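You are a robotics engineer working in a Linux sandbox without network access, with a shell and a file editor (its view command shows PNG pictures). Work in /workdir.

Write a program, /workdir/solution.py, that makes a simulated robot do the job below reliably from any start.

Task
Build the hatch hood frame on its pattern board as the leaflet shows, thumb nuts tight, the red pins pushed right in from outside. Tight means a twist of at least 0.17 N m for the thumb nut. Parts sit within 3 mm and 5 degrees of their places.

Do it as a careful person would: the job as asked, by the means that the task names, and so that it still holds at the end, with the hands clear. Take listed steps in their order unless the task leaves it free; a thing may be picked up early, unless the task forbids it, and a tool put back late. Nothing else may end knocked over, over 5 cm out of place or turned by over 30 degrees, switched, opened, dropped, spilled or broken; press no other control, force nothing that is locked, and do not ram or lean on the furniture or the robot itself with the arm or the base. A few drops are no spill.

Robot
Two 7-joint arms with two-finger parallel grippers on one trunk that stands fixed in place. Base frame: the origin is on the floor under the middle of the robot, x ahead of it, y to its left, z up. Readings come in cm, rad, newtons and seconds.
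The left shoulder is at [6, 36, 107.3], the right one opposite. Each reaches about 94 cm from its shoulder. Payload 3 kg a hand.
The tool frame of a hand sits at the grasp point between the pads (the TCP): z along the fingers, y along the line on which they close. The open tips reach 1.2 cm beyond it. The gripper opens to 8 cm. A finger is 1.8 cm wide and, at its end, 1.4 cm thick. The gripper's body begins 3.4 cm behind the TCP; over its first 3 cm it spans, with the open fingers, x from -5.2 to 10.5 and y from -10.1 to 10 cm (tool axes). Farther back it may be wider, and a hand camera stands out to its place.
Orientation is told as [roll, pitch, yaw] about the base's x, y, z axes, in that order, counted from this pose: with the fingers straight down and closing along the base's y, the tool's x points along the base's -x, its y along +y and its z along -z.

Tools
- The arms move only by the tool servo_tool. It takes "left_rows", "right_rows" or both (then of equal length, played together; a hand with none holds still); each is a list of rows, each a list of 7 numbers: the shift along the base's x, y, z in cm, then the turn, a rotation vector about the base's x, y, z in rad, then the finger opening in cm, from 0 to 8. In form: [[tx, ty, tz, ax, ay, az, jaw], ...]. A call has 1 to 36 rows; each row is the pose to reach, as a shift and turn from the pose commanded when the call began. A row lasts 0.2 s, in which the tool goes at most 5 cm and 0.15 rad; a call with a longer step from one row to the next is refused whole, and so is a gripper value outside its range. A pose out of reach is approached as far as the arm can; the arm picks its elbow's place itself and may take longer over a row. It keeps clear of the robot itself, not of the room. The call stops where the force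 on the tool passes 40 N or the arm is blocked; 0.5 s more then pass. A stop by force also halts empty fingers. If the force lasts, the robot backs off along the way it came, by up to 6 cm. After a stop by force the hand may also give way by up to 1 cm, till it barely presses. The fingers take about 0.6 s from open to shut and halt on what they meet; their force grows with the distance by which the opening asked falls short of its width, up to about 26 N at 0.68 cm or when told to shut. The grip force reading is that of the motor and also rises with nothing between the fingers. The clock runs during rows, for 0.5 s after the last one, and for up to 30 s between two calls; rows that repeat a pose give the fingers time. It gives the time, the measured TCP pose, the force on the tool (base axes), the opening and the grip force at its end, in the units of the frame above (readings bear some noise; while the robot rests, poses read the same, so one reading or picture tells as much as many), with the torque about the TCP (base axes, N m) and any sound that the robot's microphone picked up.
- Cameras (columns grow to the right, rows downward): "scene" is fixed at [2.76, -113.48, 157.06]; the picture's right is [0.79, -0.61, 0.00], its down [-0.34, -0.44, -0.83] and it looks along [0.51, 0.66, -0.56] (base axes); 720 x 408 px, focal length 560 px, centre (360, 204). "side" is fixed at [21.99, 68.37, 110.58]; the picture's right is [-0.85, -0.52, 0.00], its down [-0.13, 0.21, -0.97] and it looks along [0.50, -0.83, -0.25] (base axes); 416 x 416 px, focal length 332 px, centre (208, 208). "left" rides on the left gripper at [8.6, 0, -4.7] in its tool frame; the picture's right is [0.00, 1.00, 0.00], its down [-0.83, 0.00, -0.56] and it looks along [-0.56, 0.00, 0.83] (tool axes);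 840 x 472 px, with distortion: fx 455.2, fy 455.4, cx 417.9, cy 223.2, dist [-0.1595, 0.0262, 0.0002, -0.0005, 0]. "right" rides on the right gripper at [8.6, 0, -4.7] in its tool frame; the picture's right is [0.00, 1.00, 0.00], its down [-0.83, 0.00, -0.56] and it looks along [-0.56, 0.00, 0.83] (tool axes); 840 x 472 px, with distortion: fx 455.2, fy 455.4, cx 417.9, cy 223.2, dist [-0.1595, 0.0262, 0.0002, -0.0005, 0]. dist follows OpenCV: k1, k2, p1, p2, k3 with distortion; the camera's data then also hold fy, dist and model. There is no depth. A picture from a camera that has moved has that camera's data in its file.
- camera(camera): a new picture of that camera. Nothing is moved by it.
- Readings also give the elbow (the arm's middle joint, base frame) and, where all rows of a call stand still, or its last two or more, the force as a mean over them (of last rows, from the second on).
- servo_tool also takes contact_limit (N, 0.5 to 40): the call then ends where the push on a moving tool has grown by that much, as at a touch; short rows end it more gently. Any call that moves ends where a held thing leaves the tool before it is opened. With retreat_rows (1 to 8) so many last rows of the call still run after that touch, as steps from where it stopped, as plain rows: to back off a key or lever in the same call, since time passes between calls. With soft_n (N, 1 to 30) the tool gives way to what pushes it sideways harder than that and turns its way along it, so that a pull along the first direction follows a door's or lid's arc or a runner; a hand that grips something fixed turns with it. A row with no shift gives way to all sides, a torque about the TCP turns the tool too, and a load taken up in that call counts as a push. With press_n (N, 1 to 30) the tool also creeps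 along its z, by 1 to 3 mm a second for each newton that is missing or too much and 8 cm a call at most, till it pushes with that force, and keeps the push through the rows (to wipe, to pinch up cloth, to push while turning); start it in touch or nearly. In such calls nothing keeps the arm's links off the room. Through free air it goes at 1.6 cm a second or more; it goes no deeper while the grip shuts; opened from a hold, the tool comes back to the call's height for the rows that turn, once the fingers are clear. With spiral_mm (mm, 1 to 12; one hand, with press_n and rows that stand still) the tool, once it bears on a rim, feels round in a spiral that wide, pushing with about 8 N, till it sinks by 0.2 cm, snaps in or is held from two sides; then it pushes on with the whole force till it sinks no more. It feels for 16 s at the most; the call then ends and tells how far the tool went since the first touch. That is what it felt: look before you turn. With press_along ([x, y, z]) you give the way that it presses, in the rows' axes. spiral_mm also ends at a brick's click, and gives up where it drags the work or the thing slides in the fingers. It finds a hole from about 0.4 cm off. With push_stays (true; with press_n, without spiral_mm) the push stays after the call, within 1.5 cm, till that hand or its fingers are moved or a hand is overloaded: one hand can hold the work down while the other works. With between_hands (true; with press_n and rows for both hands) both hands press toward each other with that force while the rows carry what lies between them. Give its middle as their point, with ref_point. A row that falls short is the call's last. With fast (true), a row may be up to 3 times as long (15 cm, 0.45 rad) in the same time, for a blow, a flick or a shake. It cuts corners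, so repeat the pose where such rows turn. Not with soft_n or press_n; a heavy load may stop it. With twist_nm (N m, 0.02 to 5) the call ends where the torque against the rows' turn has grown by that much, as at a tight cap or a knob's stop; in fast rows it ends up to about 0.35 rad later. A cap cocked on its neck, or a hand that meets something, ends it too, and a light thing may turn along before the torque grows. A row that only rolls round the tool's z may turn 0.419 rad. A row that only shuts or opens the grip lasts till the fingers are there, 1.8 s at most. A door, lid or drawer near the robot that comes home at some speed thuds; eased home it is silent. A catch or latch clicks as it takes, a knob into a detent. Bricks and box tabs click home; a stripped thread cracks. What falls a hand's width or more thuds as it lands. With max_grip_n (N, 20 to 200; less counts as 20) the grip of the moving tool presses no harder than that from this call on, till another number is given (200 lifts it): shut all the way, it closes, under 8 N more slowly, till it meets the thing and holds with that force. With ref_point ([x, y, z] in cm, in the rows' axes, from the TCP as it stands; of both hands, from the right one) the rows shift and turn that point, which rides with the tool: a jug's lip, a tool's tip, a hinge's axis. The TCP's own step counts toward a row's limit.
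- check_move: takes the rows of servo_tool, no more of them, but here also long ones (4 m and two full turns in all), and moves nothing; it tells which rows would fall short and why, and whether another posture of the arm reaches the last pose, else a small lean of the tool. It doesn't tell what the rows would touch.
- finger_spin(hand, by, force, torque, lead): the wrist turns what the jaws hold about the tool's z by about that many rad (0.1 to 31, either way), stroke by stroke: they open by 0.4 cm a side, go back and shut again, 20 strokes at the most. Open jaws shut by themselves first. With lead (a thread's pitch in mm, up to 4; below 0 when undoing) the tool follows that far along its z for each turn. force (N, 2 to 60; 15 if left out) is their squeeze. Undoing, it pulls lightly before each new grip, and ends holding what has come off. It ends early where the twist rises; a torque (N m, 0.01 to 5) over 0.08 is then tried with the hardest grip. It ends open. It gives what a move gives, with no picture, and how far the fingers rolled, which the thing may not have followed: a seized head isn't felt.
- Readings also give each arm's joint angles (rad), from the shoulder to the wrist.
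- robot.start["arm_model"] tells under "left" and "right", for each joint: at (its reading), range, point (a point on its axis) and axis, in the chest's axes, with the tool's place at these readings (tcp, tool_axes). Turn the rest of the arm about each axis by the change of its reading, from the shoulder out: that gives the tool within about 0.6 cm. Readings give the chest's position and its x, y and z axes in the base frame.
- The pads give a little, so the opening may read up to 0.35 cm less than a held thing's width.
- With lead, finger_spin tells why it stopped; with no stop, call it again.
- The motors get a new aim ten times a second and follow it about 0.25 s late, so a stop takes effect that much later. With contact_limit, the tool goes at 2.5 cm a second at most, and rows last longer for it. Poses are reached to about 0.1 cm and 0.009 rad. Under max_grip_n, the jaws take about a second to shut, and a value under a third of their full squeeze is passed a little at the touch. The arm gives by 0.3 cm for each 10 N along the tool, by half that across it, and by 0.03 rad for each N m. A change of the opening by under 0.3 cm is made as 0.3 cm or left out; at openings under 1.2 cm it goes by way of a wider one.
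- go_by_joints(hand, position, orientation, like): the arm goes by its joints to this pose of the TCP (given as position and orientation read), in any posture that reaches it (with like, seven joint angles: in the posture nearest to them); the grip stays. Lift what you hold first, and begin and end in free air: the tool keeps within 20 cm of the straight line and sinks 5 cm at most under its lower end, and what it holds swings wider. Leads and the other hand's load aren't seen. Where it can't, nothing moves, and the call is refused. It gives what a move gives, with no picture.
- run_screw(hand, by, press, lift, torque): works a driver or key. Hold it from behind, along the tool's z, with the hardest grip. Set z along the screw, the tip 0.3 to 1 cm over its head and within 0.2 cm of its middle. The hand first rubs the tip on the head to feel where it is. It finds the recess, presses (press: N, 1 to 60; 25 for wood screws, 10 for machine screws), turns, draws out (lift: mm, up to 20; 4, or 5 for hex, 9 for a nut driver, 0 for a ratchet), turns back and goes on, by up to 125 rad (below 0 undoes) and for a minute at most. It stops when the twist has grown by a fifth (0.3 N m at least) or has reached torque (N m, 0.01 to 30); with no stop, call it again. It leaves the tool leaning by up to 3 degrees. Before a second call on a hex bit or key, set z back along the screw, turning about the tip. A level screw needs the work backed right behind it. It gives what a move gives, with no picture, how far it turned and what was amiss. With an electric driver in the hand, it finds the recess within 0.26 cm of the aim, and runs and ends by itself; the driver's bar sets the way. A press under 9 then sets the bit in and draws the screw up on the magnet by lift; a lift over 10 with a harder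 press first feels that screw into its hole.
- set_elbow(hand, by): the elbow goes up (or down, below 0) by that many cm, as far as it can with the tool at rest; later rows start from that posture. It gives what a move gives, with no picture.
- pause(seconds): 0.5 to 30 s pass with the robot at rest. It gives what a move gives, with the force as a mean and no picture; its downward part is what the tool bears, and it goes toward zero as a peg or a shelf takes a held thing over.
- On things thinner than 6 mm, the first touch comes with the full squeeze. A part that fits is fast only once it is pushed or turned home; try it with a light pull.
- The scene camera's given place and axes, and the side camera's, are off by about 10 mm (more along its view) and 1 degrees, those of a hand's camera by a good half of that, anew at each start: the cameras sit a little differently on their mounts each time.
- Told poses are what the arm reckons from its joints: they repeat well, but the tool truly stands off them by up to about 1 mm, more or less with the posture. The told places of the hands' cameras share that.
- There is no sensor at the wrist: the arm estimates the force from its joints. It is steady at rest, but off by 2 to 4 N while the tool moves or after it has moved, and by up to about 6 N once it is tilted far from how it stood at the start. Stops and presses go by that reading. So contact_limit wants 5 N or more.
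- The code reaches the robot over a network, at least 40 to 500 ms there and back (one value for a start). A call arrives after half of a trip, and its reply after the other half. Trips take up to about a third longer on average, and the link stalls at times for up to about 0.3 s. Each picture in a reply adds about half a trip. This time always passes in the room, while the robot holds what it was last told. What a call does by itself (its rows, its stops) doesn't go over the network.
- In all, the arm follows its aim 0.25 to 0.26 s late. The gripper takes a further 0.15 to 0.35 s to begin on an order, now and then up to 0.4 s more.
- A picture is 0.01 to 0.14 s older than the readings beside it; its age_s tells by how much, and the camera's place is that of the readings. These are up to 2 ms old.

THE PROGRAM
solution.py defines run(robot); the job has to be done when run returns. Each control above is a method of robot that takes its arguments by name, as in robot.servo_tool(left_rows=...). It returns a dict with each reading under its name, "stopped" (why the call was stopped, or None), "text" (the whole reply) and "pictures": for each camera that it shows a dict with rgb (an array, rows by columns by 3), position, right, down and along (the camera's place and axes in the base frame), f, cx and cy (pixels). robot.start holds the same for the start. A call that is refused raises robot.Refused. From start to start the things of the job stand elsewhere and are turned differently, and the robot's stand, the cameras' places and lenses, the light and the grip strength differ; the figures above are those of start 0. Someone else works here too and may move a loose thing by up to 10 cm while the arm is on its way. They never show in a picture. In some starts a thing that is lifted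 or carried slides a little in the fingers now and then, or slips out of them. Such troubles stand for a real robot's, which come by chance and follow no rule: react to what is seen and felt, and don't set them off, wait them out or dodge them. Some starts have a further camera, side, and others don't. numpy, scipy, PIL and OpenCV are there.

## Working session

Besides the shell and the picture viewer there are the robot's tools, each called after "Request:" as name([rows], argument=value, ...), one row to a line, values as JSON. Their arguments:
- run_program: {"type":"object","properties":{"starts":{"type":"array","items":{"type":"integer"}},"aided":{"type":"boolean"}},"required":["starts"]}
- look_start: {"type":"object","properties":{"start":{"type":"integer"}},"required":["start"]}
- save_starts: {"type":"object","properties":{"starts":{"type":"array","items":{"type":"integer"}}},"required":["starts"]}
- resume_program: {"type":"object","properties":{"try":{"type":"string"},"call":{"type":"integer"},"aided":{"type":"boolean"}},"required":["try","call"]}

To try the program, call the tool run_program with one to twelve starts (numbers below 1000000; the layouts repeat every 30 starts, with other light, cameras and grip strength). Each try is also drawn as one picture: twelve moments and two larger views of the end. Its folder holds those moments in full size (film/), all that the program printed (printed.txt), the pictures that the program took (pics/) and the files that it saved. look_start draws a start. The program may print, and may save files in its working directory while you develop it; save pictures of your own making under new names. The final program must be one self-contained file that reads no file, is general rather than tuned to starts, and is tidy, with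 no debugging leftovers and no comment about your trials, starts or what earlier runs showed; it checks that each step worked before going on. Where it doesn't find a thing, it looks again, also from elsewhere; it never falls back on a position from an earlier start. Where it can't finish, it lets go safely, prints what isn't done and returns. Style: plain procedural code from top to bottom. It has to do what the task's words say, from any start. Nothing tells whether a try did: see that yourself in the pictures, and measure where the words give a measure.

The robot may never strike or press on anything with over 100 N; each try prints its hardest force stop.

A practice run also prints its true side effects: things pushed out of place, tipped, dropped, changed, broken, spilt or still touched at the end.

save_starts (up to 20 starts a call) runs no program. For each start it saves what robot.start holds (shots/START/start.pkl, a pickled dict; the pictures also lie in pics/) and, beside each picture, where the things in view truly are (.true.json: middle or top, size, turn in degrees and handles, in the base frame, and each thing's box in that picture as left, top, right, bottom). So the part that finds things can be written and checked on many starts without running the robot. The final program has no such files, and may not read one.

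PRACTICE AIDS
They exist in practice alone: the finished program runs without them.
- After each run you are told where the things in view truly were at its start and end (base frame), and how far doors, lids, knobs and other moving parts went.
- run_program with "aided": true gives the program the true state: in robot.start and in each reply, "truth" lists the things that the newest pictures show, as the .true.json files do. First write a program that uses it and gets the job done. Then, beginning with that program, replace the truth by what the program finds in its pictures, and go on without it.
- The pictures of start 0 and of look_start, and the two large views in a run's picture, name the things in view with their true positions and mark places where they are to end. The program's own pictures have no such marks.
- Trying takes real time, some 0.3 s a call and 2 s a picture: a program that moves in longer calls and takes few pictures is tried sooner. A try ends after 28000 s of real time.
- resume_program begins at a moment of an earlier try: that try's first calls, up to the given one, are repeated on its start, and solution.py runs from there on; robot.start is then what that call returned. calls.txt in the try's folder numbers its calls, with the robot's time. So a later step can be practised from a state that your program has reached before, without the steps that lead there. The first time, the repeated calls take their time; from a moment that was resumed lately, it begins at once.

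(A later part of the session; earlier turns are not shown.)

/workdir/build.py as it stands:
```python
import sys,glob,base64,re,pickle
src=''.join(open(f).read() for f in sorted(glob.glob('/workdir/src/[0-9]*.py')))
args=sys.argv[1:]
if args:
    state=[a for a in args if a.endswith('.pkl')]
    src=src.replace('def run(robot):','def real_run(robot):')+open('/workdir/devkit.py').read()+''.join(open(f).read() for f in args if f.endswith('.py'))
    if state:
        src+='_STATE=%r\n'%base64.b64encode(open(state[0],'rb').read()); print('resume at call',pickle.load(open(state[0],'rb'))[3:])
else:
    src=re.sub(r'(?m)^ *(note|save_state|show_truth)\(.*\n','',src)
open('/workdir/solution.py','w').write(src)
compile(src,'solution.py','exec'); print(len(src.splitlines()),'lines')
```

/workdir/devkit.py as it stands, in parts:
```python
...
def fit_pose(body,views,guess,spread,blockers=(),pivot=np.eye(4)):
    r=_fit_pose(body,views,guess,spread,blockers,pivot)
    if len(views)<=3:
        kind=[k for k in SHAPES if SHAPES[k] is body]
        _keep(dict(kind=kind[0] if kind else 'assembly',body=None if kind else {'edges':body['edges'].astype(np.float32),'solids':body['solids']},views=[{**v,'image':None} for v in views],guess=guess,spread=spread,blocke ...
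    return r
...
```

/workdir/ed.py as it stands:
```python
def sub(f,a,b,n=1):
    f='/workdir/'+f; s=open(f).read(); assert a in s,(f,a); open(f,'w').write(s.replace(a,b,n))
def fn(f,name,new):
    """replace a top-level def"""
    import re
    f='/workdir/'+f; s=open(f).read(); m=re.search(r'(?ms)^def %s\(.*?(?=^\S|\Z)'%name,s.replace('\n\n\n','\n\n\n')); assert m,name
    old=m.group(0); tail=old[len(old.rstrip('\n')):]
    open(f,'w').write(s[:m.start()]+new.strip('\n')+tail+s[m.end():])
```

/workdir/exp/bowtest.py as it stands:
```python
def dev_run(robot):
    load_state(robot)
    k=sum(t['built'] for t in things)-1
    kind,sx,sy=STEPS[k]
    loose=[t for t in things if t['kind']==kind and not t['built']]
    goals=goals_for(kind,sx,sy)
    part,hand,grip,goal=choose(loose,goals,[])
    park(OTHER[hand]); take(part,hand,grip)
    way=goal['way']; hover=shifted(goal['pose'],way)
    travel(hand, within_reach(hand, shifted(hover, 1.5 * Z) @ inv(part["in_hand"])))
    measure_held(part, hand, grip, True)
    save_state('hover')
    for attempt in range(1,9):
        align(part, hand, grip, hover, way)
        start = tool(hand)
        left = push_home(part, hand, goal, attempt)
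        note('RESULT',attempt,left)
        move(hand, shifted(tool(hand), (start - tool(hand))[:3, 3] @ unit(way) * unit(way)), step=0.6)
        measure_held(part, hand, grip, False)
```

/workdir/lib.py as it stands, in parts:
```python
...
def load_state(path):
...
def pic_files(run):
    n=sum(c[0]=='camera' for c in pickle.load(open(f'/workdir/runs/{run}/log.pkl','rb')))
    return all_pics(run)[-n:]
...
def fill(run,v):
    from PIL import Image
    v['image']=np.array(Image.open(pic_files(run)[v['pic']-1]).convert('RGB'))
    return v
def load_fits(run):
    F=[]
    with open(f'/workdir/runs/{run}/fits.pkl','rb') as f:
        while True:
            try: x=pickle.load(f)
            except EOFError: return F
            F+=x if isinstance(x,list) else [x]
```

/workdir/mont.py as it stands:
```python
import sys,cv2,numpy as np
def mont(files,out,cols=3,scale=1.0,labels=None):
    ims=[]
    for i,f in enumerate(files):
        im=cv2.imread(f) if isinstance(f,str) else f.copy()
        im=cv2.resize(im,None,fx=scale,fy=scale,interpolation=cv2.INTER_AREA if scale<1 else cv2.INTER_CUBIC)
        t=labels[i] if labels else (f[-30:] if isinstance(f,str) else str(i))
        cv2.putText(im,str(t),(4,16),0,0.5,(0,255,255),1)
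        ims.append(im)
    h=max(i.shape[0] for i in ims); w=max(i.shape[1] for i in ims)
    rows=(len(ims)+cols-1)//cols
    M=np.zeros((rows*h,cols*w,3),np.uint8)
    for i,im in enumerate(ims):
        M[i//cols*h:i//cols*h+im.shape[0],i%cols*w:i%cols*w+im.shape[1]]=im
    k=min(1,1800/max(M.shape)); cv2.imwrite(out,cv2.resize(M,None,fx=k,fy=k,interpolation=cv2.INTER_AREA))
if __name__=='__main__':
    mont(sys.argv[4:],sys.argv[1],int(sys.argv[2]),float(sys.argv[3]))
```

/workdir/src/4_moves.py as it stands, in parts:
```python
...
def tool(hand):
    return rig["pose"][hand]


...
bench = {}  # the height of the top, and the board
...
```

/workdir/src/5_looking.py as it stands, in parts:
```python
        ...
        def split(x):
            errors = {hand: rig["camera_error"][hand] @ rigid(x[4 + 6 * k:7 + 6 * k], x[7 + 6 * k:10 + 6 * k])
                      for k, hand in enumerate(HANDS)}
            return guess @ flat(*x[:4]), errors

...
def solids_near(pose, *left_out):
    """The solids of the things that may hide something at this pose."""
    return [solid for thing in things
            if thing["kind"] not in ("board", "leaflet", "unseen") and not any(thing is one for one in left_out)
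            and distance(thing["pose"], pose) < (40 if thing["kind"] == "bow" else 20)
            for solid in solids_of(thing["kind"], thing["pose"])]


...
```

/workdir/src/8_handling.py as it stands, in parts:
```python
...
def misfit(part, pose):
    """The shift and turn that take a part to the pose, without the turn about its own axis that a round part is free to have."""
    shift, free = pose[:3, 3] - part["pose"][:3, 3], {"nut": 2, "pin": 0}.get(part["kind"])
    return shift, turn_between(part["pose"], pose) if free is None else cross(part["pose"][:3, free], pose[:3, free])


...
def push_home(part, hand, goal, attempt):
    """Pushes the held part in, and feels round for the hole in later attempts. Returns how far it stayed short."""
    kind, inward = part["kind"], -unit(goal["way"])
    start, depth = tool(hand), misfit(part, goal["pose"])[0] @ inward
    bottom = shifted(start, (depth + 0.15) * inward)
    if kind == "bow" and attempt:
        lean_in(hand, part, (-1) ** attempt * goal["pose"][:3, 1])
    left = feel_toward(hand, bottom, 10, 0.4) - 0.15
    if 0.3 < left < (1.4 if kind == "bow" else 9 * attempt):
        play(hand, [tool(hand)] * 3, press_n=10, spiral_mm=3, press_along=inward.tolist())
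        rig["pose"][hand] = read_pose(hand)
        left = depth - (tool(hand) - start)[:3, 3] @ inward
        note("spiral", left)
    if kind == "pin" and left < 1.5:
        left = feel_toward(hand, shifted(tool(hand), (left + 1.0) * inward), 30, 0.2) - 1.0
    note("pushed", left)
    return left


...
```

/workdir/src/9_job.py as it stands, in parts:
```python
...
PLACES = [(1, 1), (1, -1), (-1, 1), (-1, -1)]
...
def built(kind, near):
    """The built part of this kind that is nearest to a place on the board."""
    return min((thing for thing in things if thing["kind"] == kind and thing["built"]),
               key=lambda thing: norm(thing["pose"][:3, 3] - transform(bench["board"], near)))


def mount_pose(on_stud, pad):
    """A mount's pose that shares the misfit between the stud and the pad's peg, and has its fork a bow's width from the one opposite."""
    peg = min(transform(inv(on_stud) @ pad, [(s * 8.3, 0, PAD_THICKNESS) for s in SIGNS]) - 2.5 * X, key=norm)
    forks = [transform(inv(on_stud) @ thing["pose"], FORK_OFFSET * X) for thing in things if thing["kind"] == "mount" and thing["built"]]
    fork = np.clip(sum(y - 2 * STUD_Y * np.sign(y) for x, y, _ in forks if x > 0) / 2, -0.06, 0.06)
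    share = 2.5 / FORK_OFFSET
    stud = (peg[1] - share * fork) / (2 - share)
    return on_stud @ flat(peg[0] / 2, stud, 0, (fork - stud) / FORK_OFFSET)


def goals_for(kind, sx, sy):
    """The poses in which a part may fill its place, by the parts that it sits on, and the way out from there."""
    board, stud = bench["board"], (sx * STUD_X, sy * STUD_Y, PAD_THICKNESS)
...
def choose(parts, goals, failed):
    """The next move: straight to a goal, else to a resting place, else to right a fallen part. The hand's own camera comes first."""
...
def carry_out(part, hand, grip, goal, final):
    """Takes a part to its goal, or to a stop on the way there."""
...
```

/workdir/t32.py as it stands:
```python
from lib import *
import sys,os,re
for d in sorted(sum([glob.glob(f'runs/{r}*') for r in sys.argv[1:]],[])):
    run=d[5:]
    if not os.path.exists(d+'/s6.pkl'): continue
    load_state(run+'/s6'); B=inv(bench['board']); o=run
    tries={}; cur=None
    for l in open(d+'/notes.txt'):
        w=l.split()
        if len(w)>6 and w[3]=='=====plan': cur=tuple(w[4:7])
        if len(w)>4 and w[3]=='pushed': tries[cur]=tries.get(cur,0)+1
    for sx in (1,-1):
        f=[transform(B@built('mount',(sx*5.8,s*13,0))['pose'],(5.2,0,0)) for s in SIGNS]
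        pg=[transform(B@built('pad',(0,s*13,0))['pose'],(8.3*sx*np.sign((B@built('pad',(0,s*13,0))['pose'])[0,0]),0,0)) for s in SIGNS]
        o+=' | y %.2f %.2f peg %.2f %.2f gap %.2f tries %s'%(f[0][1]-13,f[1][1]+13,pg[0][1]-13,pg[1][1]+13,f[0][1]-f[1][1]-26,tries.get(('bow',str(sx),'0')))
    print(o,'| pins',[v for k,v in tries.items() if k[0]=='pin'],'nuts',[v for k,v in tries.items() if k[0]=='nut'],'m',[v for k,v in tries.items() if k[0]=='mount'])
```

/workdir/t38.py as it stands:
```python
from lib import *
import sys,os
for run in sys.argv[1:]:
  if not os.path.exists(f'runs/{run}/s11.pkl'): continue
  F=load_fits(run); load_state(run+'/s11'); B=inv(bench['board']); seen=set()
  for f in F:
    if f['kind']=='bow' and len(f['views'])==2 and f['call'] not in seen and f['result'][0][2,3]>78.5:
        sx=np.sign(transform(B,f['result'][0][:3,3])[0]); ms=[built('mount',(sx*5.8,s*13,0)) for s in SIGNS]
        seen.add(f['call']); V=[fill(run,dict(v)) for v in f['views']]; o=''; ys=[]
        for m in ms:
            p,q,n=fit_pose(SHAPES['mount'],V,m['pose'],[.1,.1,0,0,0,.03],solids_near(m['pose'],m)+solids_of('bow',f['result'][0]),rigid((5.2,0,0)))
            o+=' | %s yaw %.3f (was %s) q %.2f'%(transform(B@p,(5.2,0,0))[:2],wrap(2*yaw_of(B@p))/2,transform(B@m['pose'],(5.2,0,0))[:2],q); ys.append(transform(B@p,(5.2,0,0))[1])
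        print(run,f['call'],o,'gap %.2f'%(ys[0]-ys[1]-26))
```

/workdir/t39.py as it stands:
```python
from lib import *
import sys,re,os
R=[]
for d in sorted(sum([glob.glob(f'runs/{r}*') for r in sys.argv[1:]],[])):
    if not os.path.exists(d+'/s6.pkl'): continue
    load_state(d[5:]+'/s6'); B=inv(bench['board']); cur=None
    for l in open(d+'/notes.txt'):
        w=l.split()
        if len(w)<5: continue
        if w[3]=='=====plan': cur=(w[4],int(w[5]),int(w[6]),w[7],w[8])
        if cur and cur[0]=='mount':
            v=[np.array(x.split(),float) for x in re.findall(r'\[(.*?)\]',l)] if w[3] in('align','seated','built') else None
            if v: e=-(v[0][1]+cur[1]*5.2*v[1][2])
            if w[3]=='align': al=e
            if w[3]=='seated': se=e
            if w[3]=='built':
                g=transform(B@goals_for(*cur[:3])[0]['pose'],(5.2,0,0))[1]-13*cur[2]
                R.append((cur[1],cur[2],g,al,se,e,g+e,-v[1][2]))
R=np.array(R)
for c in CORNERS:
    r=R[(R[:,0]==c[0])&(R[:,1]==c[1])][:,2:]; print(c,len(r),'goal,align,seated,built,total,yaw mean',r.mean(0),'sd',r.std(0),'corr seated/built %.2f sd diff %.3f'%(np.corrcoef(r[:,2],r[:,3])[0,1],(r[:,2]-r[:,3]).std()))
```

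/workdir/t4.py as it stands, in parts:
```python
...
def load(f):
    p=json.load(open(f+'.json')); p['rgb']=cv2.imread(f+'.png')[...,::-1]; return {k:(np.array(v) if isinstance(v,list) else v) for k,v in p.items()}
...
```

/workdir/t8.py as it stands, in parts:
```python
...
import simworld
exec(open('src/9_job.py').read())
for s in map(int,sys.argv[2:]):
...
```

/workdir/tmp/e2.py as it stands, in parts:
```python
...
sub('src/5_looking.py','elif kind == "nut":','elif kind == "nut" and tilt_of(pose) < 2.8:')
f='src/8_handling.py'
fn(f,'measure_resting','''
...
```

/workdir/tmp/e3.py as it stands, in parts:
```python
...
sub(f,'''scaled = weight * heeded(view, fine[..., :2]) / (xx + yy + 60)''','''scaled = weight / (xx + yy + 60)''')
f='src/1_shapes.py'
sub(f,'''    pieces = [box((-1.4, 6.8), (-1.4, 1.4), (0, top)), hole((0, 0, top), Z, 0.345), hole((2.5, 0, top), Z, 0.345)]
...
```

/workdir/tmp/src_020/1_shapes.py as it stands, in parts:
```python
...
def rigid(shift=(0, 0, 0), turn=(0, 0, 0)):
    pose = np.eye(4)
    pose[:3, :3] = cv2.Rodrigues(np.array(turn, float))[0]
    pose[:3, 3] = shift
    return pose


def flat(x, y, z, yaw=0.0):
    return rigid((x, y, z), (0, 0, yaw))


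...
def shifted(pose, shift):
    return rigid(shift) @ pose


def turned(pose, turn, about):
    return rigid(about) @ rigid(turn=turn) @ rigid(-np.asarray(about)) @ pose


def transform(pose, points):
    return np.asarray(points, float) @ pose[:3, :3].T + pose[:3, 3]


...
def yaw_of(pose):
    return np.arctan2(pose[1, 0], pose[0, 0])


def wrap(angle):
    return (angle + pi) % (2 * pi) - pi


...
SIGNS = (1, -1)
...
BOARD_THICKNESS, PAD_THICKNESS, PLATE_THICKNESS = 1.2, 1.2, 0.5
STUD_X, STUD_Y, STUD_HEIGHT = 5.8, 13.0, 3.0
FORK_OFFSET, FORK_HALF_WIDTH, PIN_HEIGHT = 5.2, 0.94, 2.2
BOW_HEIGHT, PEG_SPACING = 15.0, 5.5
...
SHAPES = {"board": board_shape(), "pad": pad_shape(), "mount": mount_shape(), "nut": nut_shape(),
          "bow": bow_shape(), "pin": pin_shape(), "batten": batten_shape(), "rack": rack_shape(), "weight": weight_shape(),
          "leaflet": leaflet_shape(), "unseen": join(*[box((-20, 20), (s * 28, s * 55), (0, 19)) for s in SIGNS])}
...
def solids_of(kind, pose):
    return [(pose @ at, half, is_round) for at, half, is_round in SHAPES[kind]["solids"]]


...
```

```bash
cd /workdir; export OMP_NUM_THREADS=1 OPENBLAS_NUM_THREADS=1; cat > t41.py <<'E'
from lib import *
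import sys,os
for run in sys.argv[1:]:
  F=load_fits(run); load_state('020_start20/s11'); B=inv(bench['board']); seen=set()
  for f in F:
    if f['kind']=='bow' and len(f['views'])==2 and f['call'] not in seen and f['result'][0][2,3]>78.5:
        sx=np.sign(transform(B,f['result'][0][:3,3])[0]); ms=[built('mount',(sx*5.8,s*13,0)) for s in SIGNS]
        if sx>0: continue
        seen.add(f['call']); V=[fill(run,dict(v)) for v in f['views']]; o=''; ys=[]
        for m in ms:
            p,q,n=fit_pose(SHAPES['mount'],V,m['pose'],[.1,.1,0,0,0,.03],solids_near(m['pose'],m)+solids_of('bow',f['result'][0]),rigid((5.2,0,0)))
            o+=' | %s yaw %.3f (was %s %.3f) q %.2f'%(transform(B@p,(5.2,0,0))[:2],wrap(2*yaw_of(B@p))/2,transform(B@m['pose'],(5.2,0,0))[:2],wrap(2*yaw_of(B@m['pose']))/2,q); ys.append(transform(B@p,(5.2,0,0))[1])
        print(run,f['call'],o,'gap %.2f'%(ys[0]-ys[1]-26))
E
timeout 550 python t41.py 020_start20 023_start20 021_start20 2>&1 | tail -30; python t32.py 016 017 019 020; python t39.py 016 017 019 020
```

```text
020_start20 714  | [-11.032  12.975] yaw -0.000 (was [-11.032  12.975] -0.000) q 0.00 | [-10.954 -12.921] yaw -0.004 (was [-10.954 -12.921] -0.004) q 0.00 gap -0.10
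020_start20 770  | [-11.077  12.923] yaw -0.006 (was [-11.032  12.975] -0.000) q 0.56 | [-11.046 -12.929] yaw -0.004 (was [-10.954 -12.921] -0.004) q 0.60 gap -0.15
020_start20 784  | [-11.064  12.943] yaw -0.009 (was [-11.032  12.975] -0.000) q 0.57 | [-11.044 -12.925] yaw -0.006 (was [-10.954 -12.921] -0.004) q 0.60 gap -0.13
020_start20 800  | [-11.068  12.949] yaw -0.011 (was [-11.032  12.975] -0.000) q 0.57 | [-11.034 -12.931] yaw -0.005 (was [-10.954 -12.921] -0.004) q 0.61 gap -0.12
020_start20 816  | [-11.063  12.947] yaw -0.011 (was [-11.032  12.975] -0.000) q 0.58 | [-11.049 -12.925] yaw -0.007 (was [-10.954 -12.921] -0.004) q 0.62 gap -0.13
020_start20 828  | [-11.064  12.962] yaw -0.012 (was [-11.032  12.975] -0.000) q 0.61 | [-11.033 -12.93 ] yaw -0.005 (was [-10.954 -12.921] -0.004) q 0.56 gap -0.11
020_start20 855  | [-11.069  12.95 ] yaw -0.008 (was [-11.032  12.975] -0.000) q 0.56 | [-11.044 -12.93 ] yaw -0.004 (was [-10.954 -12.921] -0.004) q 0.61 gap -0.12
020_start20 866  | [-11.066  12.954] yaw -0.011 (was [-11.032  12.975] -0.000) q 0.57 | [-11.032 -12.933] yaw -0.003 (was [-10.954 -12.921] -0.004) q 0.61 gap -0.11
020_start20 880  | [-11.07   12.952] yaw -0.009 (was [-11.032  12.975] -0.000) q 0.56 | [-11.047 -12.932] yaw -0.003 (was [-10.954 -12.921] -0.004) q 0.60 gap -0.12
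020_start20 894  | [-11.068  12.949] yaw -0.009 (was [-11.032  12.975] -0.000) q 0.57 | [-11.038 -12.932] yaw -0.004 (was [-10.954 -12.921] -0.004) q 0.59 gap -0.12
020_start20 914  | [-11.08   12.951] yaw -0.009 (was [-11.032  12.975] -0.000) q 0.55 | [-11.039 -12.936] yaw -0.005 (was [-10.954 -12.921] -0.004) q 0.58 gap -0.11
020_start20 942  | [-11.067  12.952] yaw -0.008 (was [-11.032  12.975] -0.000) q 0.56 | [-11.058 -12.932] yaw -0.003 (was [-10.954 -12.921] -0.004) q 0.62 gap -0.12
020_start20 957  | [-11.073  12.964] yaw -0.013 (was [-11.032  12.975] -0.000) q 0.56 | [-11.055 -12.936] yaw -0.004 (was [-10.954 -12.921] -0.004) q 0.60 gap -0.10
020_start20 975  | [-11.065  12.961] yaw -0.012 (was [-11.032  12.975] -0.000) q 0.62 | [-11.034 -12.936] yaw -0.004 (was [-10.954 -12.921] -0.004) q 0.55 gap -0.10
020_start20 998  | [-11.077  12.945] yaw -0.012 (was [-11.032  12.975] -0.000) q 0.52 | [-11.052 -12.939] yaw -0.003 (was [-10.954 -12.921] -0.004) q 0.61 gap -0.12
020_start20 1044  | [-11.081  12.954] yaw -0.009 (was [-11.032  12.975] -0.000) q 0.56 | [-11.048 -12.938] yaw -0.003 (was [-10.954 -12.921] -0.004) q 0.60 gap -0.11
020_start20 1066  | [-11.078  12.948] yaw -0.011 (was [-11.032  12.975] -0.000) q 0.54 | [-11.055 -12.938] yaw -0.004 (was [-10.954 -12.921] -0.004) q 0.61 gap -0.11
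023_start20 772  | [-11.067  12.929] yaw -0.008 (was [-11.032  12.975] -0.000) q 0.57 | [-11.043 -12.929] yaw -0.004 (was [-10.954 -12.921] -0.004) q 0.60 gap -0.14
021_start20 772  | [-11.061  12.938] yaw -0.006 (was [-11.032  12.975] -0.000) q 0.58 | [-11.026 -12.93 ] yaw -0.004 (was [-10.954 -12.921] -0.004) q 0.62 gap -0.13
021_start20 796  | [-11.067  12.941] yaw -0.009 (was [-11.032  12.975] -0.000) q 0.58 | [-11.048 -12.933] yaw -0.005 (was [-10.954 -12.921] -0.004) q 0.59 gap -0.13
021_start20 816  | [-11.066  12.944] yaw -0.012 (was [-11.032  12.975] -0.000) q 0.59 | [-11.046 -12.931] yaw -0.004 (was [-10.954 -12.921] -0.004) q 0.60 gap -0.12
021_start20 839  | [-11.075  12.946] yaw -0.009 (was [-11.032  12.975] -0.000) q 0.57 | [-11.059 -12.936] yaw -0.004 (was [-10.954 -12.921] -0.004) q 0.59 gap -0.12
021_start20 853  | [-11.074  12.939] yaw -0.011 (was [-11.032  12.975] -0.000) q 0.57 | [-11.02  -12.925] yaw -0.006 (was [-10.954 -12.921] -0.004) q 0.60 gap -0.14
016_start10 | y 0.05 -0.04 peg 0.05 -0.03 gap 0.09 tries None | y 0.02 -0.04 peg 0.04 -0.05 gap 0.06 tries None | pins [] nuts [1, 1] m [1, 1, 1, 1]
016_start11 | y -0.01 -0.06 peg 0.05 -0.07 gap 0.06 tries None | y 0.00 -0.02 peg -0.06 -0.07 gap 0.02 tries None | pins [] nuts [1, 2] m [1, 1, 1, 1]
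016_start12 | y -0.04 -0.02 peg -0.02 0.00 gap -0.02 tries 1 | y -0.02 -0.06 peg 0.05 -0.02 gap 0.04 tries None | pins [] nuts [1, 2, 1, 1] m [1, 1, 1, 1]
016_start13 | y 0.17 -0.03 peg 0.13 -0.00 gap 0.19 tries None | y -0.03 -0.03 peg -0.00 -0.01 gap 0.00 tries None | pins [] nuts [2, 2, 1, 1] m [1, 1, 1, 1]
016_start14 | y 0.05 -0.02 peg 0.03 -0.01 gap 0.08 tries None | y -0.04 -0.02 peg 0.02 -0.09 gap -0.01 tries None | pins [] nuts [2] m [1, 1, 1, 1]
016_start16 | y -0.00 0.01 peg 0.05 0.03 gap -0.01 tries None | y 0.02 0.09 peg 0.04 0.05 gap -0.06 tries None | pins [] nuts [2] m [1, 1, 1, 1]
016_start3 | y 0.00 -0.03 peg 0.02 -0.02 gap 0.03 tries None | y 0.08 0.00 peg 0.06 -0.01 gap 0.07 tries None | pins [] nuts [2, 1] m [1, 1, 1, 1]
016_start7 | y -0.05 -0.01 peg 0.01 -0.02 gap -0.04 tries 1 | y -0.04 0.00 peg -0.03 -0.06 gap -0.04 tries 1 | pins [] nuts [1, 2, 1, 2] m [1, 1, 1, 1]
016_start8 | y 0.02 -0.00 peg -0.02 -0.08 gap 0.02 tries None | y -0.04 0.04 peg -0.04 0.03 gap -0.08 tries None | pins [] nuts [1, 2, 1, 1] m [1, 1, 1, 1]
016_start9 | y 0.07 0.01 peg 0.00 -0.01 gap 0.06 tries None | y -0.05 -0.04 peg -0.03 -0.00 gap -0.01 tries None | pins [] nuts [1, 17] m [1, 1, 1, 1]
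020_start17 | y 0.14 -0.03 peg 0.12 -0.00 gap 0.17 tries 1 | y 0.08 -0.02 peg 0.11 0.03 gap 0.10 tries 1 | pins [1, 1, 1, 1] nuts [2, 2, 2, 1] m [3, 1, 1, 1]
020_start18 | y 0.12 -0.07 peg 0.07 -0.11 gap 0.18 tries None | y 0.02 -0.06 peg 0.10 -0.04 gap 0.07 tries None | pins [] nuts [1, 2, 1] m [1, 1, 1, 1]
020_start19 | y 0.06 -0.04 peg -0.01 0.03 gap 0.10 tries 1 | y -0.01 0.00 peg 0.07 -0.02 gap -0.01 tries 1 | pins [1, 1, 1, 1] nuts [1, 2, 2, 1] m [1, 1, 1, 1]
020_start20 | y 0.11 0.02 peg -0.06 0.02 gap 0.09 tries 1 | y -0.03 0.08 peg -0.00 0.02 gap -0.10 tries 14 | pins [2, 1, 1, 1] nuts [2, 1, 1, 1] m [1, 1, 1, 1]
020_start21 | y 0.09 0.02 peg 0.12 -0.00 gap 0.07 tries 1 | y 0.05 0.01 peg 0.12 -0.03 gap 0.04 tries 1 | pins [1, 2, 1] nuts [1, 1, 1, 1] m [1, 1, 1, 1]
020_start22 | y -0.04 0.03 peg 0.00 -0.05 gap -0.08 tries 1 | y 0.02 0.07 peg 0.04 0.08 gap -0.05 tries 1 | pins [1, 1, 1, 1] nuts [1, 1, 1, 1] m [1, 1, 1, 1]
020_start24 | y 0.03 -0.03 peg -0.03 -0.07 gap 0.05 tries 1 | y 0.04 -0.02 peg -0.01 0.00 gap 0.06 tries 1 | pins [1, 1, 1, 1] nuts [1, 1, 1, 1] m [1, 1, 1, 1]
020_start25 | y 0.11 0.03 peg 0.01 -0.02 gap 0.09 tries 1 | y -0.01 0.01 peg 0.03 -0.04 gap -0.02 tries 1 | pins [2, 1, 2, 1] nuts [1, 2, 1, 1] m [1, 1, 1, 1]
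020_start26 | y 0.07 -0.07 peg 0.06 -0.10 gap 0.14 tries 1 | y 0.09 0.03 peg 0.09 -0.09 gap 0.06 tries 1 | pins [2, 1, 1, 2] nuts [1, 1, 2, 1] m [1, 1, 1, 1]Traceback (most recent call last):
  File "/workdir/t39.py", line 18, in <module>
    R.append((cur[1],cur[2],g,al,se,e,g+e,-v[1][2]))
                                 ^^
NameError: name 'se' is not defined. Did you mean: 're'?
```

```bash
cd /workdir; export OMP_NUM_THREADS=1 OPENBLAS_NUM_THREADS=1; python t39.py 020; timeout 560 python t38.py 020_start17 020_start19 020_start21 020_start22 020_start24 020_start25 020_start26 2>&1 | cut -c1-200
```

```text
(1, 1) 9 goal,align,seated,built,total,yaw mean [-0.047  0.001  0.005  0.06   0.014  0.006] sd [0.038 0.01  0.009 0.049 0.034 0.005] corr seated/built 0.06 sd diff 0.050
(1, -1) 9 goal,align,seated,built,total,yaw mean [ 0.007 -0.011  0.006  0.001  0.008 -0.003] sd [0.06  0.026 0.032 0.034 0.038 0.005] corr seated/built 0.89 sd diff 0.015
(-1, 1) 9 goal,align,seated,built,total,yaw mean [-0.02  -0.005  0.009 -0.002 -0.022  0.002] sd [0.057 0.016 0.03  0.032 0.043 0.004] corr seated/built 0.72 sd diff 0.023
(-1, -1) 9 goal,align,seated,built,total,yaw mean [-0.02   0.001  0.004  0.017 -0.003  0.001] sd [0.057 0.038 0.039 0.04  0.031 0.004] corr seated/built 0.92 sd diff 0.016
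020_start17 768  | [10.998 13.128] yaw -0.001 (was [11.015 13.136]) q 0.57 | [ 11.044 -12.953] yaw 0.001 (was [ 11.021 -13.032]) q 0.58 gap 0.08
020_start17 799  | [-11.07   13.064] yaw -0.010 (was [-11.076  13.079]) q 0.54 | [-11.043 -13.024] yaw 0.005 (was [-11.008 -13.02 ]) q 0.55 gap 0.09
020_start19 664  | [11.025 13.029] yaw 0.007 (was [11.026 13.061]) q 0.55 | [ 11.014 -12.983] yaw -0.008 (was [ 10.964 -13.043]) q 0.57 gap 0.01
020_start19 688  | [-10.979  12.985] yaw 0.004 (was [-10.999  12.993]) q 0.57 | [-11.057 -13.01 ] yaw 0.005 (was [-10.983 -13.   ]) q 0.58 gap -0.01
020_start21 631  | [11.007 13.093] yaw -0.001 (was [11.017 13.086]) q 0.58 | [ 11.034 -12.916] yaw 0.008 (was [ 10.992 -12.979]) q 0.56 gap 0.01
020_start21 658  | [-11.057  13.043] yaw -0.003 (was [-11.01   13.049]) q 0.49 | [-10.9   -12.999] yaw 0.004 (was [-10.884 -12.993]) q 0.53 gap 0.04
020_start22 622  | [11.028 12.958] yaw -0.002 (was [11.071 12.958]) q 0.54 | [ 11.043 -12.932] yaw 0.002 (was [ 11.013 -12.967]) q 0.54 gap -0.11
020_start22 652  | [-11.022  13.02 ] yaw -0.014 (was [-10.984  13.018]) q 0.55 | [-10.947 -12.936] yaw -0.001 (was [-10.934 -12.935]) q 0.56 gap -0.04
020_start24 611  | [10.951 13.003] yaw 0.005 (was [11.009 13.027]) q 0.50 | [ 11.04  -12.963] yaw 0.006 (was [ 11.029 -13.028]) q 0.49 gap -0.03
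020_start24 635  | [-11.054  13.035] yaw -0.013 (was [-11.01   13.041]) q 0.51 | [-10.986 -13.024] yaw 0.008 (was [-10.932 -13.016]) q 0.55 gap 0.06
020_start25 751  | [10.979 13.116] yaw 0.005 (was [10.995 13.113]) q 0.49 | [ 11.049 -12.914] yaw 0.015 (was [ 11.013 -12.973]) q 0.51 gap 0.03
020_start25 784  | [-11.053  12.964] yaw -0.003 (was [-11.002  12.99 ]) q 0.51 | [-11.01  -12.991] yaw 0.001 (was [-10.987 -12.986]) q 0.56 gap -0.05
020_start26 711  | [11.008 13.068] yaw 0.002 (was [11.033 13.069]) q 0.51 | [ 10.972 -13.034] yaw 0.008 (was [ 10.961 -13.07 ]) q 0.53 gap 0.10
020_start26 741  | [-11.002  13.072] yaw -0.001 (was [-10.93   13.095]) q 0.53 | [-11.063 -12.982] yaw -0.005 (was [-11.039 -12.967]) q 0.58 gap 0.05
```

```bash
cd /workdir; export OMP_NUM_THREADS=1 OPENBLAS_NUM_THREADS=1; cat > t42.py <<'E'
import glob,re,sys,numpy as np
np.set_printoptions(suppress=True,precision=3,linewidth=200)
R={}
for d in sorted(sum([glob.glob(f'runs/{r}*') for r in sys.argv[1:]],[])):
    cur=None; se=None
    for l in open(d+'/notes.txt'):
        w=l.split()
        if len(w)<5: continue
        if w[3]=='=====plan': cur=(w[4],int(w[5]),int(w[6]),w[7],w[8]); se=None; al=None; n=0
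        if cur and w[3] in('align','seated','built'):
            v=np.concatenate([np.array(x.split(),float) for x in re.findall(r'\[(.*?)\]',l)])
            if w[3]=='align': al=v; n+=1
            if w[3]=='seated': se=v
            if w[3]=='built' and se is not None: R.setdefault(cur[0],[]).append((cur,al,se,v,n))
for k,r in R.items():
    A,S,B=(np.array([x[i] for x in r]) for i in (1,2,3))
    if k=='mount':
        sx=np.array([x[0][1] for x in r])
        for M in (A,S,B): M[:,2]=M[:,1]+sx*5.2*M[:,5]
    print(k,len(r),'aligns %.1f'%np.mean([x[4] for x in r]))
    for n,M in zip(('align','seated','built'),(A,S,B)): print('  ',n,'mean',M.mean(0),'sd',M.std(0))
    print('   slope seated/align',np.array([np.polyfit(A[:,i],S[:,i],1)[0] if A[:,i].std()>0 else 0 for i in range(6)]),'built/align',np.array([np.polyfit(A[:,i],B[:,i],1)[0] if A[:,i].std()>0 else 0 for i in range(6)]))
    if k=='mount':
        for key in sorted(set(x[0][1:] for x in r)):
            m=[x[0][1:]==key for x in r]; print('     ',key,sum(m),[('%.3f/%.3f'%(M[m,2].mean(),M[m,2].std())) for M in (A,S,B)])
E
python t42.py 017 019 020
```

```text
pin 32 aligns 3.3
   align mean [ 0.002 -0.004 -0.002 -0.     0.     0.   ] sd [0.029 0.033 0.032 0.007 0.    0.005]
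   seated mean [ 0.038  0.001 -0.064  0.004 -0.    -0.005] sd [0.071 0.097 0.127 0.048 0.    0.019]
   built mean [ 0.024 -0.016  0.013 -0.001  0.    -0.005] sd [0.04  0.063 0.048 0.013 0.    0.013]
   slope seated/align [0.61  0.211 0.656 1.21  0.    0.169] built/align [ 0.039  0.332 -0.374  0.252  0.    -0.892]
batten 24 aligns 3.4
   align mean [-0.006 -0.002  0.004  0.001 -0.     0.001] sd [0.023 0.019 0.025 0.002 0.004 0.002]
   seated mean [ 0.01   0.008  0.131  0.002 -0.008  0.001] sd [0.035 0.036 0.06  0.003 0.004 0.002]
   built mean [ 0.01  -0.009  0.124  0.002 -0.007 -0.001] sd [0.048 0.033 0.062 0.003 0.004 0.003]
   slope seated/align [ 0.975  1.074 -0.042  0.679 -0.013  0.79 ] built/align [ 1.393  1.096  0.188  0.665 -0.074  0.546]
pad 20 aligns 2.8
   align mean [-0.012 -0.005  0.     0.001  0.002  0.001] sd [0.015 0.026 0.017 0.005 0.003 0.002]
   seated mean [-0.011 -0.01   0.028  0.     0.007  0.001] sd [0.052 0.054 0.079 0.006 0.01  0.004]
   built mean [ 0.016 -0.013  0.015  0.001  0.005  0.002] sd [0.062 0.055 0.047 0.006 0.008 0.002]
   slope seated/align [ 0.402 -0.015 -1.316  0.436  1.387  1.043] built/align [ 0.716 -0.514  0.139  0.383  0.818  0.583]
mount 39 aligns 2.5
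   align mean [-0.006  0.005  0.004 -0.    -0.001  0.   ] sd [0.025 0.022 0.025 0.003 0.005 0.003]
   seated mean [-0.016 -0.004 -0.005 -0.001 -0.002 -0.001] sd [0.038 0.025 0.029 0.004 0.007 0.003]
   built mean [-0.023 -0.014 -0.015 -0.001 -0.002 -0.001] sd [0.042 0.036 0.048 0.004 0.006 0.006]
   slope seated/align [0.771 0.536 0.732 0.723 0.708 0.824] built/align [0.686 0.477 0.822 0.549 0.44  0.799]
      (-1, -1, 'right', 'fit') 9 ['-0.001/0.038', '-0.004/0.039', '-0.017/0.040']
      (-1, 1, 'right', 'fit') 10 ['0.003/0.016', '-0.007/0.029', '0.001/0.030']
      (1, -1, 'right', 'fit') 10 ['0.013/0.025', '-0.005/0.030', '0.001/0.033']
      (1, 1, 'left', 'watched') 6 ['-0.001/0.009', '-0.007/0.007', '-0.045/0.043']
      (1, 1, 'right', 'watched') 4 ['-0.001/0.009', '-0.001/0.009', '-0.045/0.089']
nut 35 aligns 2.6
   align mean [-0.004 -0.003 -0.012 -0.    -0.     0.   ] sd [0.023 0.028 0.033 0.003 0.007 0.   ]
   seated mean [ 0.036 -0.006  0.167 -0.    -0.002  0.   ] sd [0.097 0.051 0.042 0.011 0.022 0.   ]
   built mean [-0.012 -0.009 -0.008  0.    -0.     0.   ] sd [0.027 0.025 0.012 0.    0.    0.   ]
   slope seated/align [0.468 0.5   0.126 2.541 2.317 0.   ] built/align [-0.277  0.06   0.116  0.015 -0.002  0.   ]
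bow 16 aligns 4.6
   align mean [ 0.002  0.012 -0.002  0.    -0.    -0.   ] sd [0.025 0.031 0.032 0.002 0.002 0.003]
   seated mean [ 0.008  0.004 -0.035 -0.001 -0.001 -0.001] sd [0.038 0.094 0.04  0.005 0.002 0.002]
   built mean [ 0.01   0.006 -0.051 -0.001 -0.001 -0.   ] sd [0.04  0.034 0.019 0.002 0.002 0.002]
   slope seated/align [0.828 1.283 0.367 1.657 0.732 0.525] built/align [ 0.455 -0.053  0.052  0.471  0.308  0.376]
```

```bash
cd /workdir; export OMP_NUM_THREADS=1 OPENBLAS_NUM_THREADS=1; cat > t43.py <<'E'
from lib import *
import sys,os,re
R=[]
for d in sorted(sum([glob.glob(f'runs/{r}*') for r in sys.argv[1:]],[])):
    run=d[5:]
    if not os.path.exists(d+'/s6.pkl'): continue
    load_state(run+'/s6'); n=pickle.load(open(d+'/s6.pkl','rb'))[3]; L=pickle.load(open(d+'/log.pkl','rb'))
    if len(L)<n: continue
    row=[]
    for sx,sy in PLACES:
        m=transform(built('mount',(sx*5.8,sy*13,0))['pose'],(2.7,0,0)); t=[np.nan]*2
        for c in L[n:]:
            tr=[x['centre'] for x in (c[2].get('truth') or []) if x['name'].endswith('mount') and norm(np.subtract(x['centre'][:2],m[:2]))<1] if isinstance(c[2],dict) else []
            if tr: t=tr[0][:2]; break
        row.append(m[:2]-t)
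    row=np.array(row); R.append(row-np.nanmean(row,0)); print(run,R[-1][:,1],R[-1][:,0])
R=np.array(R); print(np.nanmean(R,0).T,np.nanstd(R,0).T)
E
python t43.py 01 020
```

```text
015_start4 [-0.076 -0.093  0.109  0.061] [ 0.128 -0.213  0.143 -0.058]
015_start5 [ 0.006  0.083 -0.031 -0.059] [-0.033 -0.082 -0.007  0.121]
015_start6 [ 0.006 -0.055  0.013  0.036] [ 0.065 -0.083  0.052 -0.033]
016_start10 [ 0.138  0.143 -0.124 -0.157] [-0.23  0.22 -0.23  0.24]
016_start11 [ 0.096  0.085 -0.089 -0.092] [-0.208  0.088 -0.135  0.255]
016_start12 [ 0.042 -0.035  0.062 -0.069] [-0.004 -0.025 -0.002  0.031]
016_start13 [ 0.032 -0.021  0.045 -0.056] [ 0.003  0.012 -0.025  0.01 ]
016_start14 [ 0.099  0.051 -0.029 -0.121] [-0.097  0.022 -0.076  0.152]
016_start16 [ 0.112  0.038 -0.06  -0.09 ] [-0.052 -0.023 -0.057  0.132]
016_start3 [-0.057 -0.082  0.064  0.075] [ 0.034 -0.085  0.051  0.001]
016_start7 [ 0.034 -0.02   0.03  -0.043] [ 0.017  0.012 -0.11   0.081]
016_start8 [ 0.033  0.049  0.02  -0.101] [-0.04  -0.049 -0.011  0.1  ]
016_start9 [ 0.055  0.005  0.015 -0.075] [-0.02   0.043 -0.12   0.097]
020_start17 [-0.004 -0.039  0.063 -0.02 ] [-0.006 -0.034  0.003  0.037]
020_start18 [ 0.084  0.022 -0.012 -0.094] [ 0.008  0.003 -0.038  0.027]
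020_start19 [ 0.021 -0.021  0.002 -0.002] [-0.    -0.063 -0.026  0.089]
020_start20 [ 0.076  0.     0.015 -0.091] [-0.059 -0.015 -0.027  0.101]
020_start21 [ 0.056  0.085 -0.055 -0.086] [-0.112  0.012 -0.038  0.137]
020_start22 [-0.02  -0.047  0.06   0.007] [ 0.144 -0.194  0.09  -0.04 ]
020_start24 [-0.001 -0.01   0.029 -0.018] [ 0.013 -0.023 -0.005  0.015]
020_start25 [ 0.037 -0.037 -0.01   0.009] [ 0.026 -0.078  0.03   0.022]
020_start26 [ 0.046 -0.066  0.004  0.015] [ 0.003 -0.071  0.039  0.029]
[[-0.019 -0.028 -0.023  0.07 ]
 [ 0.037  0.001  0.006 -0.044]] [[0.086 0.087 0.079 0.081]
 [0.051 0.06  0.054 0.06 ]]
```

```bash
cd /workdir; export OMP_NUM_THREADS=1 OPENBLAS_NUM_THREADS=1; python - <<'E'
from ed import *
sub('src/1_shapes.py','FORK_OFFSET, FORK_HALF_WIDTH, PIN_HEIGHT = 5.2, 0.94, 2.2','FORK_OFFSET, FORK_HALF_WIDTH, FORK_SPACING, PIN_HEIGHT = 5.2, 0.94, 26.04, 2.2')
fn('src/9_job.py','mount_pose','''
def mount_pose(on_stud, pad):
    """A mount's pose that shares the misfit between the stud and the pad's peg, and has its fork a bow's width from the other."""
    peg = min(transform(inv(on_stud) @ pad, [(s * 8.3, 0, PAD_THICKNESS) for s in SIGNS]) - 2.5 * X, key=norm)
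    forks = [transform(inv(on_stud) @ thing["pose"], FORK_OFFSET * X) for thing in things if thing["kind"] == "mount" and thing["built"]]
    middle = (inv(on_stud) @ bench["board"])[1, 3]
    opposite = [y - FORK_SPACING * np.sign(y) for x, y, _ in forks if x > 0]
    fork = np.clip(np.mean([middle - FORK_SPACING / 2 * np.sign(middle)] + 2 * opposite), -0.08, 0.08)
    share = 2.5 / FORK_OFFSET
    stud = (peg[1] - share * fork) / (2 - share)
    return on_stud @ flat(peg[0] / 2, stud, 0, (fork - stud) / FORK_OFFSET)
''')
sub('src/8_handling.py','''    start, depth = tool(hand), misfit(part, goal["pose"])[0] @ inward
    bottom = shifted(start, (depth + 0.15) * inward)
''','''    start, (shift, turn) = tool(hand), misfit(part, goal["pose"])
    bottom = shifted(turned(start, turn / 2, part["pose"][:3, 3]), shift + 0.15 * inward)
''')
sub('src/8_handling.py','left = depth - (tool(hand) - start)[:3, 3] @ inward','left = (shift - (tool(hand) - start)[:3, 3]) @ inward')
sub('exp/bowtest.py','for attempt in range(1,9):','for attempt in (1,2,0,1,2,0,1,2,0,0):')
E
python build.py exp/bowtest.py runs/020_start22/s10.pkl
```

```text
resume at call (592,)
2136 lines
```

Request:
resume_program(try="020_start22", call=592, aided=true)

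```text
start 22: the program ran to its end; ended at 1503 s after 107 calls; force stops 0; side effects: hood bow0 is still touched; picture: runs/024_start22/film.png
truly, at the start (base frame, cm): teak pad middle [74.0, 11.3, 75.0], turned -84.0 degrees; teak pad middle [73.0, 19.2, 75.0], turned -89.0 degrees; deck mount middle [71.9, -50.1, 75.6], turned -103.0 degrees; quick pin middle [58.2, -14.9, 74.7], turned 165.0 degrees; deck mount middle [53.8, -39.6, 75.6], turned -178.0 degrees; quick pin middle [57.5, -23.5, 74.7], turned 175.0 degrees; deck mount middle [86.0, -53.4, 75.6], turned -14.0 degrees; quick pin middle [57.7, -31.8, 74.7], turned 176.0 degrees; deck mount middle [57.3, -51.7, 75.6], turned -156.0 degrees; quick pin middle [58.5, -42.0, 74.7], turned 171.0 degrees; hood bow middle [74.0, 32.1, 83.6], turned 0.0 degrees; hood bow middle [74.0, 24.9, 83.6], turned 0.0 degrees; roof batten middle [74.3, -31.0, 74.5], turned -90.0 degrees; roof batten middle [80.3, -37.3, 74.5], turned -81.0 degrees; roof batten middle [75.0, -42.9, 74.5], turned -91.0 degrees; thumb nut middle [55.7, 16.6, 75.0], turned -4.0 degrees
truly, at the end (base frame, cm): teak pad middle [75.8, -24.0, 76.2], turned -90.0 degrees; teak pad middle [75.8, 2.0, 76.2], turned 90.0 degrees; deck mount middle [84.4, -24.0, 78.0], turned -90.0 degrees; quick pin middle [58.2, -14.9, 74.7], turned 165.0 degrees; deck mount middle [84.3, 1.9, 78.0], turned -90.0 degrees; quick pin middle [57.5, -23.5, 74.7], turned 175.0 degrees; deck mount middle [67.3, -23.9, 78.0], turned 90.0 degrees; quick pin middle [57.7, -31.8, 74.7], turned 176.0 degrees; deck mount middle [67.3, 2.0, 78.0], turned 90.0 degrees; quick pin middle [58.5, -42.0, 74.7], turned 171.0 degrees; hood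 bow middle [57.2, 3.1, 84.7], turned -90.0 degrees; hood bow middle [74.0, 24.9, 83.6], turned 0.0 degrees; roof batten middle [74.3, -31.0, 74.5], turned -90.0 degrees; roof batten middle [80.3, -37.3, 74.5], turned -81.0 degrees; roof batten middle [75.0, -42.9, 74.5], turned -91.0 degrees; thumb nut middle [70.0, 2.0, 77.9], turned -29.0 degrees
```

```bash
cd /workdir; grep -vE 'cand|anchor|measure|!!' runs/024_start22/notes.txt | cut -c1-170
```

```text
 600   1349 p3 feel False -0.039 [ 0.6 -1.5 -0.6]
 601   1351 p3 shut 2.13 40.7 [ 0.7 -1.7 -0.4]
 609   1376 p5 STATE hover
 609   1376 p5 align [-0.083  0.082 -1.576] [-0.    -0.005  0.003]
 611   1378 p6 align [-0.023 -0.067 -0.037] [-0.004  0.     0.005]
 613   1380 p7 align [-0.06  -0.015 -0.033] [-0.002  0.004 -0.003]
 615   1382 p8 align [0.054 0.079 0.025] [ 0.004 -0.002 -0.003]
 617   1384 p9 align [-0.024  0.044 -0.024] [0.003 0.    0.004]
 619   1385 p10 align [-0.011 -0.09   0.037] [-0.006 -0.001  0.005]
 622   1390 p11 leaned [57.23  2.94 91.03] [ 0.5 -1.8 -3. ] [0.48 0.09 0.05]
 623   1393 p11 leaned [57.22  2.7  90.03] [ 1.1 -1.4 -2.7] [0.21 0.15 0.05]
 624   1395 p11 leaned [57.27  3.12 89.64] [ 1.1 -0.7 -2.9] [0.17 0.21 0.11]
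 625   1397 p11 feel False 0.252 [ 0.8 -0.1  3.9]
 626   1398 p11 pushed 0.102
 626   1398 p11 RESULT 1 0.102
 628   1400 p12 align [-0.023 -0.046 -0.033] [-0.004  0.001 -0.003]
 630   1402 p13 align [0.047 0.025 0.006] [ 0.003 -0.004 -0.003]
 632   1403 p14 align [ 0.012  0.005 -0.03 ] [-0.002  0.002  0.005]
 634   1405 p15 align [ 0.019 -0.034  0.013] [-0.001 -0.002 -0.   ]
 635   1407 p15 leaned [57.33  3.49 90.95] [ 0.4 -2.3 -4. ] [ 0.44 -0.02  0.  ]
 636   1411 p15 leaned [57.3   3.7  89.96] [ 0.1 -1.6 -1.8] [ 0.38  0.08 -0.02]
 637   1413 p15 leaned [57.32  3.24 89.52] [ 0.2 -1.7 -3.4] [0.21 0.08 0.03]
 638   1415 p15 feel False 0.31 [-1.4  0.5  3.5]
 639   1416 p15 pushed 0.16
 639   1416 p15 RESULT 2 0.16
 641   1418 p16 align [ 0.015 -0.086  0.037] [-0.004 -0.002 -0.   ]
 643   1419 p17 align [-0.08  -0.012 -0.052] [0.002 0.003 0.   ]
 645   1421 p18 align [0.021 0.045 0.037] [0.001 0.001 0.001]
 646   1424 p18 feel False 0.284 [-0.7 -1.7  4.6]
 647   1425 p18 pushed 0.134
 647   1425 p18 RESULT 0 0.134
 649   1427 p19 align [0.062 0.027 0.06 ] [-0.001 -0.001 -0.001]
 651   1428 p20 align [-0.065 -0.091 -0.001] [-0.003 -0.002  0.   ]
 653   1430 p21 align [-0.006 -0.007 -0.064] [0.    0.003 0.   ]
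 654   1432 p21 leaned [57.22  2.89 90.94] [ 0.4 -2.  -2.7] [0.36 0.06 0.12]
 655   1436 p21 leaned [57.21  2.68 90.04] [ 0.1 -2.2 -2.6] [0.37 0.07 0.15]
 656   1438 p21 leaned [57.22  3.07 89.57] [ 0.7 -3.2 -3.2] [0.5  0.02 0.09]
 657   1440 p21 feel False 0.348 [-0.8 -3.9  2.7]
 658   1441 p21 pushed 0.198
 658   1441 p21 RESULT 1 0.198
 660   1443 p22 align [ 0.023  0.018 -0.015] [-0.001  0.002 -0.001]
 661   1445 p22 leaned [57.23  3.42 90.98] [-0.5 -1.9 -4.4] [0.25 0.01 0.1 ]
 662   1448 p22 leaned [57.21  3.58 90.06] [-0.6 -1.2 -3.6] [ 0.27 -0.04 -0.04]
 663   1451 p22 leaned [57.26  3.17 89.61] [ 0.7 -1.1 -4. ] [0.26 0.09 0.12]
 664   1452 p22 feel False 0.262 [0.4 0.6 3.7]
 665   1453 p22 pushed 0.112
 665   1453 p22 RESULT 2 0.112
 667   1455 p23 align [ 0.017 -0.061 -0.002] [-0.004 -0.     0.001]
 669   1457 p24 align [-0.005 -0.037 -0.035] [-0.003  0.     0.   ]
 670   1460 p24 feel False 0.289 [-1.9 -0.5  3. ]
 671   1461 p24 pushed 0.139
 671   1461 p24 RESULT 0 0.139
 673   1462 p25 align [ 0.024 -0.029 -0.021] [-0.004 -0.001 -0.   ]
 674   1465 p25 leaned [57.31  2.93 90.94] [ 0.8 -1.1 -2.9] [0.29 0.03 0.09]
 675   1468 p25 leaned [57.28  2.72 90.11] [ 0.8 -1.8 -3.2] [0.28 0.18 0.05]
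 676   1471 p25 leaned [57.28  3.05 89.62] [ 0.5 -3.3 -2.8] [ 0.47  0.15 -0.01]
 677   1472 p25 feel False 0.279 [-0.9 -4.3  3.9]
 678   1473 p25 pushed 0.129
 678   1473 p25 RESULT 1 0.129
 680   1475 p26 align [ 0.055  0.024 -0.022] [-0.002 -0.003 -0.   ]
 682   1477 p27 align [ 0.031 -0.035  0.002] [-0.002 -0.003 -0.001]
 683   1479 p27 leaned [57.3   3.46 90.97] [ 0.9 -1.9 -3.9] [ 0.38 -0.1   0.07]
 684   1482 p27 leaned [57.25  3.63 90.03] [-0.4 -2.4 -4.2] [ 0.38 -0.08  0.03]
 685   1485 p27 leaned [57.25  3.21 89.57] [-0.1 -1.  -4.2] [ 0.41 -0.03 -0.04]
 686   1486 p27 feel False 0.29 [-0.6 -0.3  4. ]
 687   1488 p27 pushed 0.14
 687   1488 p27 RESULT 2 0.14
 689   1489 p28 align [ 0.03  -0.01   0.002] [-0.002 -0.003 -0.001]
 690   1492 p28 feel False 0.285 [-0.5 -0.3  4.1]
 691   1493 p28 pushed 0.135
 691   1493 p28 RESULT 0 0.135
 693   1495 p29 align [ 0.04  -0.056  0.015] [-0.004 -0.005 -0.001]
 695   1497 p30 align [-0.032 -0.024 -0.019] [0. 0. 0.]
 696   1499 p30 feel False 0.282 [0.3 0.1 3.8]
 697   1500 p30 pushed 0.132
 697   1500 p30 RESULT 0 0.132
 699   1502 p31 cpu {'OPENBLAS_NUM_THREADS': '1', 'OMP_NUM_THREADS': '1'} 2 15.756 MB 124
```

```bash
cd /workdir; export OMP_NUM_THREADS=1 OPENBLAS_NUM_THREADS=1; python - <<'E'
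from ed import *
sub('exp/bowtest.py','''    part,hand,grip,goal=choose(loose,goals,[])
''','''    part,hand,grip,goal=choose(loose,goals,[])
    while not any(goal is g for g in goals):
        carry_out(part,hand,grip,goal,False)
        part,hand,grip,goal=choose([part],goals,[])
''')
E
python build.py exp/bowtest.py runs/020_start22/s10.pkl
```

```text
resume at call (592,)
2139 lines
```

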